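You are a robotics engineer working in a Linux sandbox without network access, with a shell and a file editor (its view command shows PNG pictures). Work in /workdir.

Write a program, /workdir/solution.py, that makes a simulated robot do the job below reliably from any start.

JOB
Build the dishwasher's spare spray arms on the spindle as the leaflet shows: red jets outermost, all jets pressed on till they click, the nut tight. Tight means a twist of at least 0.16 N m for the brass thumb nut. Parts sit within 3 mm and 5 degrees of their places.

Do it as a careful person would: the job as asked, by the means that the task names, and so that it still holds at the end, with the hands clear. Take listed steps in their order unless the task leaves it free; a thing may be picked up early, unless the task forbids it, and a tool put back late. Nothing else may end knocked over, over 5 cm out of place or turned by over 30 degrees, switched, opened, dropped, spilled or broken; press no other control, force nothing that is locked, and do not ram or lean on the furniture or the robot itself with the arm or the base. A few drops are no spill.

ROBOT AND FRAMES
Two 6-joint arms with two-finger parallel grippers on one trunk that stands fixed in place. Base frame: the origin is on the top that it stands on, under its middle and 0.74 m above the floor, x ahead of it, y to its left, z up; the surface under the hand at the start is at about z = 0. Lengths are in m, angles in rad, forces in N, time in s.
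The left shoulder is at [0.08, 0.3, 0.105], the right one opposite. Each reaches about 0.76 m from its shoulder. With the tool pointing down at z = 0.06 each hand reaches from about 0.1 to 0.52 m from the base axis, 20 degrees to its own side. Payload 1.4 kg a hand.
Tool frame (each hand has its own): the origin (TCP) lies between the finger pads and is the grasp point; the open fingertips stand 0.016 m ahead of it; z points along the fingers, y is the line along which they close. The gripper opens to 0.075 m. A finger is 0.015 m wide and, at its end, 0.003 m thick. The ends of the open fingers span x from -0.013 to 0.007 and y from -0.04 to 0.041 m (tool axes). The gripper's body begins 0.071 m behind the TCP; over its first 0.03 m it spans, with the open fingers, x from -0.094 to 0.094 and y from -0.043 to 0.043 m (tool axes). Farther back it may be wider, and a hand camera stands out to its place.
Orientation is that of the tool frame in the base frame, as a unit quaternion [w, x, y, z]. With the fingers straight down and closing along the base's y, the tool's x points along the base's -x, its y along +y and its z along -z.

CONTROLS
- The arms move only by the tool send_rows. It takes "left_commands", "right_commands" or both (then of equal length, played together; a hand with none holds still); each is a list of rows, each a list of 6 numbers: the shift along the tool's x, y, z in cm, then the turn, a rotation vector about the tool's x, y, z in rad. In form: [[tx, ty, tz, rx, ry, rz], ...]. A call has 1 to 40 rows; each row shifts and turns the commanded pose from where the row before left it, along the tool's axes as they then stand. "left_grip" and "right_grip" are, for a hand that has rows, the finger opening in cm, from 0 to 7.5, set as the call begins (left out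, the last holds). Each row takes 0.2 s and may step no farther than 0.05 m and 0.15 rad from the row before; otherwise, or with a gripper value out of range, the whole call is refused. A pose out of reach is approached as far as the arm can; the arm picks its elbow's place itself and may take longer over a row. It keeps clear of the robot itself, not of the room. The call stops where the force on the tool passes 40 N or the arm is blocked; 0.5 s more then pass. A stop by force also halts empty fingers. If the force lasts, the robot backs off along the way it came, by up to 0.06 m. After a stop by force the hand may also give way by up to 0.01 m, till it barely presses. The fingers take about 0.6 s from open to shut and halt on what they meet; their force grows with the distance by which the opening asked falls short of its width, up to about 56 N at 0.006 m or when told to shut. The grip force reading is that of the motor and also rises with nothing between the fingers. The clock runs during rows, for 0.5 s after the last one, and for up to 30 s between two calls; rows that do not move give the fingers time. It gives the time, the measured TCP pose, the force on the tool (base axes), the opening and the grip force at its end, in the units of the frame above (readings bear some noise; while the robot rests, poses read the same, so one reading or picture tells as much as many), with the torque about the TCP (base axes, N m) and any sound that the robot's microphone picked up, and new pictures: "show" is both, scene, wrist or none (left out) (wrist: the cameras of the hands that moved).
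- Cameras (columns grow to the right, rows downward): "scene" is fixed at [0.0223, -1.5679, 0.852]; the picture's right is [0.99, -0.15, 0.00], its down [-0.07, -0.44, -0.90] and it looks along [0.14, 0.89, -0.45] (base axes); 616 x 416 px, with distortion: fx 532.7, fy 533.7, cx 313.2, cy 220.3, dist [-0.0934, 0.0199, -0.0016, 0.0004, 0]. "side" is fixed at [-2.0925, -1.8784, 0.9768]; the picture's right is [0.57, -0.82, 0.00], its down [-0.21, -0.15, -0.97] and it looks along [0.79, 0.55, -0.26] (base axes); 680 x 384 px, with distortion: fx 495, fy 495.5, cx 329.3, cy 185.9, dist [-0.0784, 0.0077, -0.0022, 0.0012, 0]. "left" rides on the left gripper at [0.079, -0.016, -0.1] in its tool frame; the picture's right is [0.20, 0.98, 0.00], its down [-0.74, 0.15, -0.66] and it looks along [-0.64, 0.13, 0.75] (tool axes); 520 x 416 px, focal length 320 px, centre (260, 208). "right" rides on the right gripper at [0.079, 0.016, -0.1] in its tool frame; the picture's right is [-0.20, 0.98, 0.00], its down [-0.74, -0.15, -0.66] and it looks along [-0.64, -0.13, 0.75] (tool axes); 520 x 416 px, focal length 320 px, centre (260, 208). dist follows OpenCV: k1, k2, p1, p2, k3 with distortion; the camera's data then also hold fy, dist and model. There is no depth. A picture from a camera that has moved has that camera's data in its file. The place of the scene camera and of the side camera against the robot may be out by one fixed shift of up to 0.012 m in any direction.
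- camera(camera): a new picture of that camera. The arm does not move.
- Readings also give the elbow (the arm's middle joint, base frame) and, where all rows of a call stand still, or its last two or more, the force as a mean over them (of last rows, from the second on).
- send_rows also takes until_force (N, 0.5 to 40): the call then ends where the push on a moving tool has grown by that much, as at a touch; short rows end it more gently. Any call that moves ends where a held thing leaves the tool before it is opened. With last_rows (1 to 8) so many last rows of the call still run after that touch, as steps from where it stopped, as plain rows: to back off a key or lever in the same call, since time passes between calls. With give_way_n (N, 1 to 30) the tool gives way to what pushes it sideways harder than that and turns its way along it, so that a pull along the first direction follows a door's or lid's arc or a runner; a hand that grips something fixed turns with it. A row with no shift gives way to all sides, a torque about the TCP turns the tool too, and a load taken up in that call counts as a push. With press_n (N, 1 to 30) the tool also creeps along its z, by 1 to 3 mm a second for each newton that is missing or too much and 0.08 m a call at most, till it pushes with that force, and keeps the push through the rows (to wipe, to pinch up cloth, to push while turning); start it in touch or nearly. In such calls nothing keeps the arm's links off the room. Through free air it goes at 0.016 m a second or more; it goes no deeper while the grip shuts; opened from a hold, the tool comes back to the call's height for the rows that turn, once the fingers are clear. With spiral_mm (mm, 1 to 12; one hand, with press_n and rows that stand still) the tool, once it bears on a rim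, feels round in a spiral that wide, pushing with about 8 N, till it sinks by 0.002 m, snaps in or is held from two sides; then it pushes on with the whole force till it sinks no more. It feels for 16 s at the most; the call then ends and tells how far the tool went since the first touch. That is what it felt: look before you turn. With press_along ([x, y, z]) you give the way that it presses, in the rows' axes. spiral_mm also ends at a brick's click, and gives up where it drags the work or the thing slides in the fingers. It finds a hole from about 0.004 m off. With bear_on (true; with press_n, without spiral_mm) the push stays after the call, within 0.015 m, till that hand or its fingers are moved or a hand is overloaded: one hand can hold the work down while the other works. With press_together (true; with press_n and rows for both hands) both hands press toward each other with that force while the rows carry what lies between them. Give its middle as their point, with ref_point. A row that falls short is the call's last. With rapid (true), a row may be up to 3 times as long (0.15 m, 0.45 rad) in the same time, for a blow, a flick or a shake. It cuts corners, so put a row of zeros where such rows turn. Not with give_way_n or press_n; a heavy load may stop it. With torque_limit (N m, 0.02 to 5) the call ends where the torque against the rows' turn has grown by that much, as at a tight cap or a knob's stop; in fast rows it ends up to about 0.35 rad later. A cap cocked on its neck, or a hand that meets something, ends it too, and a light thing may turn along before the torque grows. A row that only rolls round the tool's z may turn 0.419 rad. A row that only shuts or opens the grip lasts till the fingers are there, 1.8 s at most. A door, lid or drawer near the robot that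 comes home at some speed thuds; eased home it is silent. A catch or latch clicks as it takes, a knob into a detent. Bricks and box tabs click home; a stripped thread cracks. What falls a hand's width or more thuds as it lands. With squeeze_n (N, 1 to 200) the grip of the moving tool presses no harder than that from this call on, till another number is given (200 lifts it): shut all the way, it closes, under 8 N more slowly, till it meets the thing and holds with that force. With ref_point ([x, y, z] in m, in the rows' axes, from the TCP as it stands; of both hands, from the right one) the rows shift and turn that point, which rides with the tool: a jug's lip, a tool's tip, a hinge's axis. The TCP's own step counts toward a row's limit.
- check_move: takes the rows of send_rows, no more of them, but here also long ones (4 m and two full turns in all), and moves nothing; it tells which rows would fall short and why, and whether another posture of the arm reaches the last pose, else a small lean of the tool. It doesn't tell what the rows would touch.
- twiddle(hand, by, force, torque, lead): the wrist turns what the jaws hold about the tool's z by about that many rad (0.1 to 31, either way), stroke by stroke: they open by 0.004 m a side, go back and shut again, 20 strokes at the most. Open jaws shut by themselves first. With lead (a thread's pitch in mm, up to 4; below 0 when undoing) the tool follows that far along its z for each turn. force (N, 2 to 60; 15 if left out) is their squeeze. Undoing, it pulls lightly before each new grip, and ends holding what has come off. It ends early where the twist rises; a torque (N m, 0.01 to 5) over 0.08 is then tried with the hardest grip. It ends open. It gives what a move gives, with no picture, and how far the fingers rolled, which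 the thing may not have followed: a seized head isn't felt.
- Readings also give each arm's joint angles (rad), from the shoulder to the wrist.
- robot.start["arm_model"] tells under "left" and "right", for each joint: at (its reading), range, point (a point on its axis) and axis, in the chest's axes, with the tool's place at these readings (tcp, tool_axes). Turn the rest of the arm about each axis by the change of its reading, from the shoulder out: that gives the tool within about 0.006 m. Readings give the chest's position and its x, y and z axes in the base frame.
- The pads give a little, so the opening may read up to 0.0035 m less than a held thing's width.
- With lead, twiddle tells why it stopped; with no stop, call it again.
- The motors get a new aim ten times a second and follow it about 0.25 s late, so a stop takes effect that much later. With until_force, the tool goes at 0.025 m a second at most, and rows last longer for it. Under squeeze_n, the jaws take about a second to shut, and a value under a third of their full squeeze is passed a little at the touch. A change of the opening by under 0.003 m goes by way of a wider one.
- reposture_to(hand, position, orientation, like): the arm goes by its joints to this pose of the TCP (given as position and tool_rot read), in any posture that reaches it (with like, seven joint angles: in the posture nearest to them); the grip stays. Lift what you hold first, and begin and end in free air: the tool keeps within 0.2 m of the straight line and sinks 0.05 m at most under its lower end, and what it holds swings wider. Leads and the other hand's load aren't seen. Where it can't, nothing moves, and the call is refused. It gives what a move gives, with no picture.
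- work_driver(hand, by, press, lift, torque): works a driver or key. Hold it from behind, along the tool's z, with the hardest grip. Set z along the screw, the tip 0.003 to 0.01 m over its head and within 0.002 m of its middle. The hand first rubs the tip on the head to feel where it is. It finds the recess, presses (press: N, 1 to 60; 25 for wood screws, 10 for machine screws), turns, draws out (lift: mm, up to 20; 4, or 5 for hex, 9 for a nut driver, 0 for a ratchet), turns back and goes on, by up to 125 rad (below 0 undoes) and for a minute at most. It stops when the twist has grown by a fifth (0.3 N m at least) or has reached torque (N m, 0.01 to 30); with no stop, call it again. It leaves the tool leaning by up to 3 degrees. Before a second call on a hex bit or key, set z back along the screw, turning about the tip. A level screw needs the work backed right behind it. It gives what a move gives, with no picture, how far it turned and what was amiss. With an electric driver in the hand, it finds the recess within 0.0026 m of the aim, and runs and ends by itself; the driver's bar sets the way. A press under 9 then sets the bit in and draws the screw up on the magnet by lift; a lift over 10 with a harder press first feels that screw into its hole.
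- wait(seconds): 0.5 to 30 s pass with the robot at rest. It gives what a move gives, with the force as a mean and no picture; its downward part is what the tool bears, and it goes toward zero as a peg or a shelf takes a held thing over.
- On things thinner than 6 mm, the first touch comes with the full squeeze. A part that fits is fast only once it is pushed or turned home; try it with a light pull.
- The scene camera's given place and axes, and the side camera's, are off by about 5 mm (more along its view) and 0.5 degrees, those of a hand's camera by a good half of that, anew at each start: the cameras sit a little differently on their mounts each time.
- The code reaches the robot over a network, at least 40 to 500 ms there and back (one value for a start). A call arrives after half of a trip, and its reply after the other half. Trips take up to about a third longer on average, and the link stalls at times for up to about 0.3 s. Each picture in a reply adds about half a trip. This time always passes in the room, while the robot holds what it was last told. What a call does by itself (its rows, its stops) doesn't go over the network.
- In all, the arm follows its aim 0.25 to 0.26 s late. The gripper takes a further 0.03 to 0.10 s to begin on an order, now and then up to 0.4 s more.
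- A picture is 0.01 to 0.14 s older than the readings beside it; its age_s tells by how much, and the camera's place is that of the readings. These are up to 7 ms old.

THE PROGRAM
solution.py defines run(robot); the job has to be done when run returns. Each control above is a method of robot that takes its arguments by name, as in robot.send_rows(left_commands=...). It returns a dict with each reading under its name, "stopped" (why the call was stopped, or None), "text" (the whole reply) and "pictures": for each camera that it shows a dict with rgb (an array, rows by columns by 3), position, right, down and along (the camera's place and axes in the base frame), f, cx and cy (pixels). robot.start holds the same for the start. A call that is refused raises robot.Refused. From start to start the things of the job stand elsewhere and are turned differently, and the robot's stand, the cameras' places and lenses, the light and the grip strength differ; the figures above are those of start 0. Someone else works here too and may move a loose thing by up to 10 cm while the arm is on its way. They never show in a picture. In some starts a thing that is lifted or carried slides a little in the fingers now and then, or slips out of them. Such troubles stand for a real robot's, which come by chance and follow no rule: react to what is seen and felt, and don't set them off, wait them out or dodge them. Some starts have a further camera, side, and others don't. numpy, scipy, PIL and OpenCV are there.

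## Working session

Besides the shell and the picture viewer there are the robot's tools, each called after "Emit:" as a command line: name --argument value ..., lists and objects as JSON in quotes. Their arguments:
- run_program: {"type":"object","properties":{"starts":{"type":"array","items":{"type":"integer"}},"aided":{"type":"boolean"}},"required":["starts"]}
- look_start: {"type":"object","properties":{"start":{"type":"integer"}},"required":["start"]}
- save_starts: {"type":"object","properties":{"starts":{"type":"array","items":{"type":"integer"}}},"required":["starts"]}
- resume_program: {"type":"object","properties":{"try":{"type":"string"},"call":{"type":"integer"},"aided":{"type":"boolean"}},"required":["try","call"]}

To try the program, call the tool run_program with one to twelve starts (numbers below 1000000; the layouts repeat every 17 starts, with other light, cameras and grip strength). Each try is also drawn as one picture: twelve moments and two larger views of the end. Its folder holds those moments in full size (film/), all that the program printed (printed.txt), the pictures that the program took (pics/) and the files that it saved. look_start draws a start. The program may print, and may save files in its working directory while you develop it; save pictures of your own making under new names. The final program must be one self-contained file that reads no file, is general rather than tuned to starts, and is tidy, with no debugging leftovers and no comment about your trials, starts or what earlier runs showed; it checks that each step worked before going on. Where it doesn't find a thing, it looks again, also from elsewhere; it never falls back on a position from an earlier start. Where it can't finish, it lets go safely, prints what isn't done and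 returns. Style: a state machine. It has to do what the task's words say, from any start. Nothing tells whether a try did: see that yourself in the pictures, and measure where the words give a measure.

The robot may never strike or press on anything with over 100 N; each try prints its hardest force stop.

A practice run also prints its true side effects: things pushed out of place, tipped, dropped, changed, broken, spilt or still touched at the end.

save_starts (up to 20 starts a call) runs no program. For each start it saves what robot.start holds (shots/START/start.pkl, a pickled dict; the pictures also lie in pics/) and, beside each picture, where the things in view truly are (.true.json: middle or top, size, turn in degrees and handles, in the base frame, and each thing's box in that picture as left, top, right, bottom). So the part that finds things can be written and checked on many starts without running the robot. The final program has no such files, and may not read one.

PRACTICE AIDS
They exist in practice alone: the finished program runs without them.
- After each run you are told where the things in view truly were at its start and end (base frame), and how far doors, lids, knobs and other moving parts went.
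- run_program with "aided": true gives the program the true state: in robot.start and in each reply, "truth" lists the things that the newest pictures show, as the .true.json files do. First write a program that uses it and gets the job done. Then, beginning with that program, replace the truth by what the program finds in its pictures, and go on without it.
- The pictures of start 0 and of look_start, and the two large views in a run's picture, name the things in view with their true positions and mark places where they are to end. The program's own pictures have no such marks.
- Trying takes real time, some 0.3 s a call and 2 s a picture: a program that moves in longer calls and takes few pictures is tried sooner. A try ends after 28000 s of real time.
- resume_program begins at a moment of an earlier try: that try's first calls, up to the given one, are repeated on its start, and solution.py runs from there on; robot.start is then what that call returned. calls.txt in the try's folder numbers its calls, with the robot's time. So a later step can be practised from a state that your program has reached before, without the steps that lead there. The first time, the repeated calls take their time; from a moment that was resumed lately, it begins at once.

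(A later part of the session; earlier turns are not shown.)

```bash
cd /workdir; cp -r src bak/src_043; python3 dev/ev_yaw.py runs/043; n=$(grep -n "doesn't slide" runs/043_start140/log.txt | head -1 | cut -d: -f1); sed -n "$((n-48)),$((n+62))p" runs/043_start140/log.txt | cut -c1-210
```

```text
043_start130 | thin n  6 bias  0.42 sd 0.62 last err  0.20 true  0.00 | wide n 22 bias  0.33 sd 0.30 last err  0.35 true -0.35
043_start137 | thin n  6 bias -0.01 sd 0.73 last err  0.19 true  0.61 | wide n 21 bias  0.21 sd 0.27 last err  0.35 true -0.45
043_start138 | thin n  9 bias  0.22 sd 0.58 last err  0.11 true -0.61 | wide n 24 bias  0.05 sd 0.36 last err  0.13 true -0.13
043_start139 | thin n  8 bias  0.43 sd 0.25 last err  0.21 true -0.61 | wide n 25 bias  0.14 sd 0.36 last err  0.15 true  0.45
043_start140 | thin n  9 bias  0.12 sd 0.38 last err -0.10 true  0.50 | wide n 30 bias  0.09 sd 0.61 last err -0.10 true  0.00
043_start141 | thin n  6 bias -0.35 sd 0.21 last err -0.30 true  1.00 | wide n 19 bias -0.40 sd 0.49 last err -0.30 true  1.00
043_start142 | thin n  6 bias  0.23 sd 0.42 last err -0.10 true  0.00 | wide n 20 bias  0.38 sd 0.54 last err  0.10 true  0.50
043_start143 | thin n  8 bias  0.23 sd 0.64 last err -0.10 true  0.30 | wide n 22 bias  0.08 sd 0.37 last err -0.05 true -0.45
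043_start144 | thin n  6 bias  0.46 sd 0.61 last err  0.19 true  0.61 | wide n 21 bias  0.12 sd 0.25 last err -0.14 true  0.54
043_start145 | thin n  6 bias -0.03 sd 0.10 last err  0.10 true -0.30 | wide n 24 bias -0.13 sd 0.53 last err -0.10 true  0.00
043_start146 | thin n 11 bias -0.07 sd 0.27 last err  0.00 true  0.00 | wide n 26 bias -0.13 sd 0.42 last err  0.08 true -0.28
043_start147 | thin n 11 bias  0.24 sd 0.29 last err  0.60 true -1.30 | wide n 24 bias  0.44 sd 0.28 last err  0.50 true  0.00
thin rms [0.28 0.47 0.24 0.62] max [0.46 0.73 0.6  1.3 ]
wide rms [0.25 0.42 0.24 0.44] max [0.44 0.61 0.5  1.  ]
    true-believed [-0.9 -0.7 -0. ] tilt 0 yaw -75.0
#379 t=1029 cpu=119 GRASP
      settle #380 z 38 miss [-0.6  0.4  1.6] sag [ 3.  8. -1. -3.  5.  2.]
      settle #383 z 23 miss [ 0.4  0.3 -0.4] sag [ 5.  3. -3. -1.  7.  0.]
      held #385 shift [-0.2 -0.1 -0.2] foot [ 2.8 -0.1 19.3] w 24.4 true-believed [ 0.7  0.3 -0.3] tilt 0 yaw -75.0
#385 t=1048 cpu=119 CARRY
      settle #390 z 143 miss [-0.1  0.7 -3.9] sag [ -2. -11. -10.   1.  -5.  -2.]
      look #391 spindle [(array([0.2, 0.7]), 0.82)] arms [('wide', 269.1, [(-91.0, 0)])] new []
      held #391 shift [ 0.1 -0.1  0.2] foot [ 2.9 -0.2 19.5] w 24.4 true-believed [-0.6 -0.6 -0.2] tilt 0 yaw -120.0
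      goal shift [ 0.3  0.6 -0.1] 
#391 t=1063 cpu=120 THREAD
      settle #393 z 134 miss [-0.2 -0.5  1.3] sag [ -3. -12.  -1.  -3.  -4.  -1.]
      settle #394 z 122 miss [0.7 0.3 0.9] sag [ -2. -12.   0.  -3.  -4.   0.]
      settle #395 z 109 miss [-0.7 -1.1  1.1] sag [-4. -7. -4.  1. -4.  0.]
      settle #397 z 86 miss [0.2 0.5 1.2] sag [ 1.  2. -6.  3.  1. -2.]
#399 t=1094 cpu=121 CHECK_STACK
      look #400 spindle [(array([-0.8,  0.8]), 0.84)] arms [('wide', 269.1, [(-91.0, 0)])] new []
#400 t=1094 cpu=121 CHOOSE
   plan thin rinse arm right cost 0.7 tilt 0.45 open 46 at [ 209.2 -202.    20.8] yaw 358 -> [389.1  40.1  80. ] 
#400 t=1094 cpu=123 FETCH
      settle #405 z 64 miss [-1.7 -0.3 -0.5] sag [-0. -2. -1. -5.  2. -0.]
      look #406 spindle [] arms [] new []
    true-believed [-0.3  0.   2.3] tilt 1 yaw -179.0
#406 t=1111 cpu=124 GRASP
      settle #407 z 42 miss [-0.   0.4 -1. ] sag [ 3. -4. -2. -1.  6. -1.]
      settle #409 z 24 miss [-0.5 -0.1 -0.7] sag [-5. -0.  2. -6.  5. -3.]
      held #411 shift [-0.2 -0.  -0.2] foot [ 4.8 -0.  22.4] w 31.4 true-believed [-0.5  0.4  1.9] tilt 1 yaw -179.0
#411 t=1127 cpu=124 CARRY
      settle #416 z 146 miss [ 0.5 -0.4 -3.6] sag [  3. -19. -10.  -0.  11.   3.]
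      look #417 spindle [] arms [('wide', 268.8, [(-91.0, 0)])] new []
      held #417 shift [-0.1 -0.3 -0.2] foot [ 4.7 -0.3 22.2] w 30.8 true-believed [-1.5  0.1  1.3] tilt 29 yaw -174.0
      goal shift [0. 0. 0.] 
#417 t=1144 cpu=125 THREAD
      settle #420 z 137 miss [-1.9 -0.3 -0.4] sag [ -2. -14.  -2. -11.  -4.  -4.]
      settle #422 z 125 miss [-1.7 -0.2 -1.7] sag [ -3. -16. -11. -10.   0.   1.]
      settle #424 z 112 miss [-1.3  1.   9.9] sag [ -4.  13.  -7. -13.   8.   2.]
      settle #426 z 125 miss [0.4 2.  8.7] sag [ 1.  6. -1. -4. 11.  2.]
      settle #428 z 112 miss [-2.6  2.6 18.9] sag [ -8.  25.  23. -19.   8.   7.]
      settle #430 z 125 miss [-0.1  0.4  4.8] sag [-2.  1. -5. -6.  2. -3.]
      settle #432 z 112 miss [-3.5  1.6  6.7] sag [ -7.  21.   3. -20.  15.   4.]
      settle #434 z 125 miss [0.  2.  9.9] sag [-2. 10.  1. -6. 12.  6.]
      settle #436 z 112 miss [-2.2  2.9 20.4] sag [-10.  25.  25. -20.  12.   7.]
      settle #438 z 125 miss [1.3 0.9 6.5] sag [ -4.  -5.   8. -13.  -1.   3.]
      settle #440 z 112 miss [-1.5  0.7  6.8] sag [ -5.  18.   8. -13.   2.   4.]
      settle #442 z 125 miss [-1.   2.4  9.4] sag [ -5.  15. -13.   5.   2.  -2.]
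      settle #444 z 112 miss [-2.5  2.6 19.7] sag [-11.  25.  23. -18.   9.   7.]
      settle #446 z 125 miss [0.4 1.4 4.7] sag [ 2. -7. -1. -8. 10.  3.]
      settle #448 z 112 miss [-0.6 -1.4  6.5] sag [  0.  13.   1. -17.  -0.   6.]
!!! the thin rinse arm doesn't slide down
#449 t=1267 cpu=125 CARRY
      settle #454 z 146 miss [-0.3 -0.2 -1.9] sag [ -3. -16.  -5.  -6.  -0.  -1.]
      look #455 spindle [] arms [('wide', 268.9, [(-91.0, 0)])] new []
      held #455 shift None foot [ 4.7 -0.3 22.2] w 30.8 true-believed [-1.9  1.1  1.6] tilt 27 yaw -169.0
!!! the thin rinse arm has shifted in the fingers
#455 t=1279 cpu=126 FIND_SPOT
#455 t=1279 cpu=126 CARRY
      settle #460 z 65 miss [ 1.  -1.7  3.6] sag [  2.   5.  -6. -16.  -9.  -3.]
      look #461 spindle [] arms [] new []
      held #461 shift None foot [ 4.7 -0.3 22.2] w 30.8 true-believed [-1.1 -1.2  1.4] tilt 20 yaw -79.0
#461 t=1296 cpu=127 PUT_DOWN
      settle #463 z 25 miss [-1.1  5.8  3.2] sag [-4. 17.  2.  2. -1. -3.]
      look #466 spindle [] arms [] new [('thin rinse arm', array([237.5, 196.4,  23. ]))]
#466 t=1311 cpu=128 CHOOSE
   plan thin rinse arm left cost 0.5 tilt 0.30 open 46 at [237.5 196.4  23. ] yaw 281 -> [389.2  40.1  80. ] 
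#466 t=1311 cpu=129 FETCH
      settle #473 z 64 miss [-0.2  1.9 -0.3] sag [ 3.  0. -2. -2. -3. -2.]
      look #474 spindle [] arms [] new [('thin rinse arm', array([236.7, 201.5,  23. ]))]
!!! the thin rinse arm isn't where it was
    true-believed [-1.5  2.6 -0. ] tilt 0 yaw -78.0
#474 t=1337 cpu=130 CHOOSE
#474 t=1337 cpu=130 SEARCH
      look #478 spindle [] arms [] new [('thin rinse arm', array([237.6, 198.9,  23. ]))]
#478 t=1350 cpu=132 CHOOSE
   plan thin rinse arm left cost 0.5 tilt 0.30 open 46 at [237.6 198.9  23. ] yaw 281 -> [389.2  40.1  80. ] 
#478 t=1350 cpu=133 FETCH
      settle #482 z 64 miss [-0.3  1.6 -0.7] sag [ 3. -0. -2. -1. -3. -2.]
      look #483 spindle [] arms [] new []
    true-believed [-0.8 -1.3  0.1] tilt 0 yaw -78.0
#483 t=1368 cpu=134 GRASP
      settle #484 z 42 miss [ 0.8 -0.3  0.4] sag [ 2. -2.  1. -2. -5. -1.]
      settle #485 z 24 miss [ 0.6 -0.   1.1] sag [ 2.  0.  2. -3. -6.  1.]
      held #487 shift [ 0.5 -0.2  0.6] foot [ 4.  -0.2 22.7] w 31.0 true-believed [-1.3 -1.7  1. ] tilt 0 yaw -78.0
#487 t=1379 cpu=134 CARRY
      settle #492 z 147 miss [-0.8 -1.9 -2. ] sag [ -1. -14.  -8.  -2.   4.   1.]
      look #493 spindle [] arms [('wide', 268.8, [(-91.0, 0)])] new []
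      held #493 shift [ 0.  -0.2  0.1] foot [ 4.  -0.3 22.8] w 31.0 true-believed [0.9 1.  1.2] tilt 0 yaw 0.0
      goal shift [0. 0. 0.] 
#493 t=1397 cpu=135 THREAD
      settle #494 z 138 miss [-0.4 -0.3 -1.7] sag [ -2. -18.  -7.  -3.   3.  -0.]
      settle #495 z 126 miss [-0.5 -0.  -0.2] sag [ -4. -20.  -4.  -7.   0.  -3.]
      settle #496 z 113 miss [-0.2  0.4 -0.2] sag [ -4. -17. -10.  -3.  -2.  -6.]
      settle #497 z 106 miss [0.4 1.1 2.3] sag [ -1. -13.  -9.  -5.  -1.  -5.]
#499 t=1418 cpu=135 CHECK_STACK
      look #500 spindle [(array([-1.4,  0.9]), 0.77)] arms [('thin', -0.0, [(-1.0, 0)]), ('wide', 268.9, [(-91.0, 0)])] new []
#500 t=1418 cpu=136 CHOOSE
   plan yellow rinse jet right cost 0.7 tilt 0.30 open 28 at [ 336.8 -259.8   18. ] yaw 7 -> [277.1  40.2  92. ] 
#500 t=1418 cpu=139 FETCH
      settle #505 z 65 miss [-1.1  0.9 -1.9] sag [-1. -0. -0. -1.  4. -1.]
      look #506 spindle [] arms [] new []
    true-believed [-0.8 -0.3  0.5] tilt 0 yaw 174.0
#506 t=1436 cpu=140 GRASP
      settle #507 z 37 miss [-0.3 -1.1  0.6] sag [ 1. -0.  2. -5.  4.  1.]
      settle #508 z 25 miss [ 0.2 -0.8  0.2] sag [ 3. -1.  3. -6.  3.  2.]
      held #510 shift [-0.5  0.2 -0.6] foot [ 3.1  0.2 21.6] w 12.1 true-believed [0.1 0.1 0. ] tilt 0 yaw 172.0
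#510 t=1448 cpu=140 CARRY
      settle #515 z 138 miss [-1.4  1.5 -3.2] sag [ -4. -10.  -2.   0.   7.   5.]
      look #516 spindle [] arms [('thin', -0.1, [(-1.0, 0)]), ('wide', 268.9, [(-91.0, 0)])] new []
      held #516 shift [ 0.  -0.1 -0. ] foot [ 3.1  0.1 21.6] w 12.1 true-believed [-1.9  0.5 -0.2] tilt 0 yaw -180.0
      goal shift [1.1 0.2 1.1] true-goal [-1.2  1.3 -1.1]
#516 t=1463 cpu=141 PRESS
      settle #517 z 126 miss [ 0.1  0.3 -0.7] sag [ -4. -14.   1.  -3.   7.   1.]
```

```bash
cd /workdir; tail -22 runs/043_start147/log.txt | cut -c1-220; echo; tail -12 runs/043_start141/log.txt | cut -c1-220; grep -l "doesn't slide" runs/0[34]*/printed.txt
```

```text
#582 t=1665 cpu=126 CHOOSE
#582 t=1665 cpu=126 INSPECT
      look #585 spindle [(array([-0.2, -0. ]), 0.62)] arms [('thin', 1.9, [(-178.0, 0)]), ('wide', 91.3, [(-89.0, 0)])] new []
#585 t=1672 cpu=127 TURN_ARM
      settle #588 z 131 miss [-0.5 -1.1 -0.9] sag [ 1. -3.  0. -3. -3. -1.]
      look #589 spindle [(array([-1.5, -0.3]), 0.57)] arms [('thin', 1.8, [(-178.0, 0)]), ('wide', 91.1, [(-89.0, 0)])] new []
      settle #590 z 101 miss [-0.1 -0.9  0.3] sag [ 3. -3.  1. -4. -3.  0.]
      settle #594 z 101 miss [-0.1  1.3 -1.2] sag [-3. -5. -0. -3.  0. -0.]
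      look #598 spindle [(array([-1.5, -0.1]), 0.61)] arms [('thin', -0.4, [(179.0, 0)]), ('wide', 91.2, [(-89.0, 0)])] new []
#598 t=1709 cpu=128 CHOOSE
#598 t=1709 cpu=128 INSPECT
#598 t=1709 cpu=128 TURN_ARM
      settle #601 z 92 miss [ 0.3 -0.3  2.7] sag [-2. -0.  4. -4. -3. -5.]
      look #602 spindle [(array([-0.2,  0.1]), 0.73)] arms [('wide', 91.2, [(-89.0, 0)])] new []
      settle #603 z 62 miss [-0.2  0.3  1.3] sag [-2.  3.  3. -5. -2. -3.]
      settle #607 z 62 miss [-0.5  0.6 -2.2] sag [-5. -6. -6.  3. -2.  1.]
      look #611 spindle [] arms [('wide', 90.5, [(-90.0, 0)])] new []
#611 t=1748 cpu=130 CHOOSE
#611 t=1748 cpu=130 INSPECT
      look #614 spindle [(array([-0.2, -0.4]), 0.65)] arms [('thin', -1.0, [(179.0, 0)]), ('wide', 90.3, [(-90.0, 0)])] new []
      look #618 spindle [(array([-1.7, -2.8]), 0.64)] arms [('thin', -0.7, [(179.0, 0)]), ('wide', 90.5, [(-90.0, 0)])] new []
!!! done

      regrip #584 z 99.2 [0.1 0.4 0.1] twist before [-0.35, 0.21, 0.16] w 0.0305
      regrip #586 z 99.2 [-0.1  0.9  0.2] twist before [-0.11, -0.05, 0.13] w 0.0303
      regrip #588 z 99.2 [ 0.4  0.2 -0.7] twist before [-0.3, 0.17, 0.14] w 0.0305
      regrip #590 z 99.2 [ 0.  -0.   0.7] twist before [-0.04, 0.0, 0.24] w 0.0306
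#591 t=1664 cpu=132 TIGHTEN
      regrip #592 z 99.2 [0.3 0.7 1. ] twist before [-0.06, -0.04, 0.43] w 0.0311
#596 t=1676 cpu=132 CHECK_STACK
      look #597 spindle [(array([ 0.9, -1.3]), 0.67)] arms [('thin', 0.6, [(-179.0, 0)]), ('wide', 269.8, [(91.0, 0)])] new []
#597 t=1676 cpu=132 CHOOSE
#597 t=1676 cpu=132 INSPECT
      look #600 spindle [(array([-0.4, -0.5]), 0.7)] arms [('thin', 0.7, [(-179.0, 0)]), ('wide', 270.7, [(91.0, 0)])] new []
!!! done
runs/038_start106/printed.txt
runs/041_start123/printed.txt
runs/043_start140/printed.txt
```

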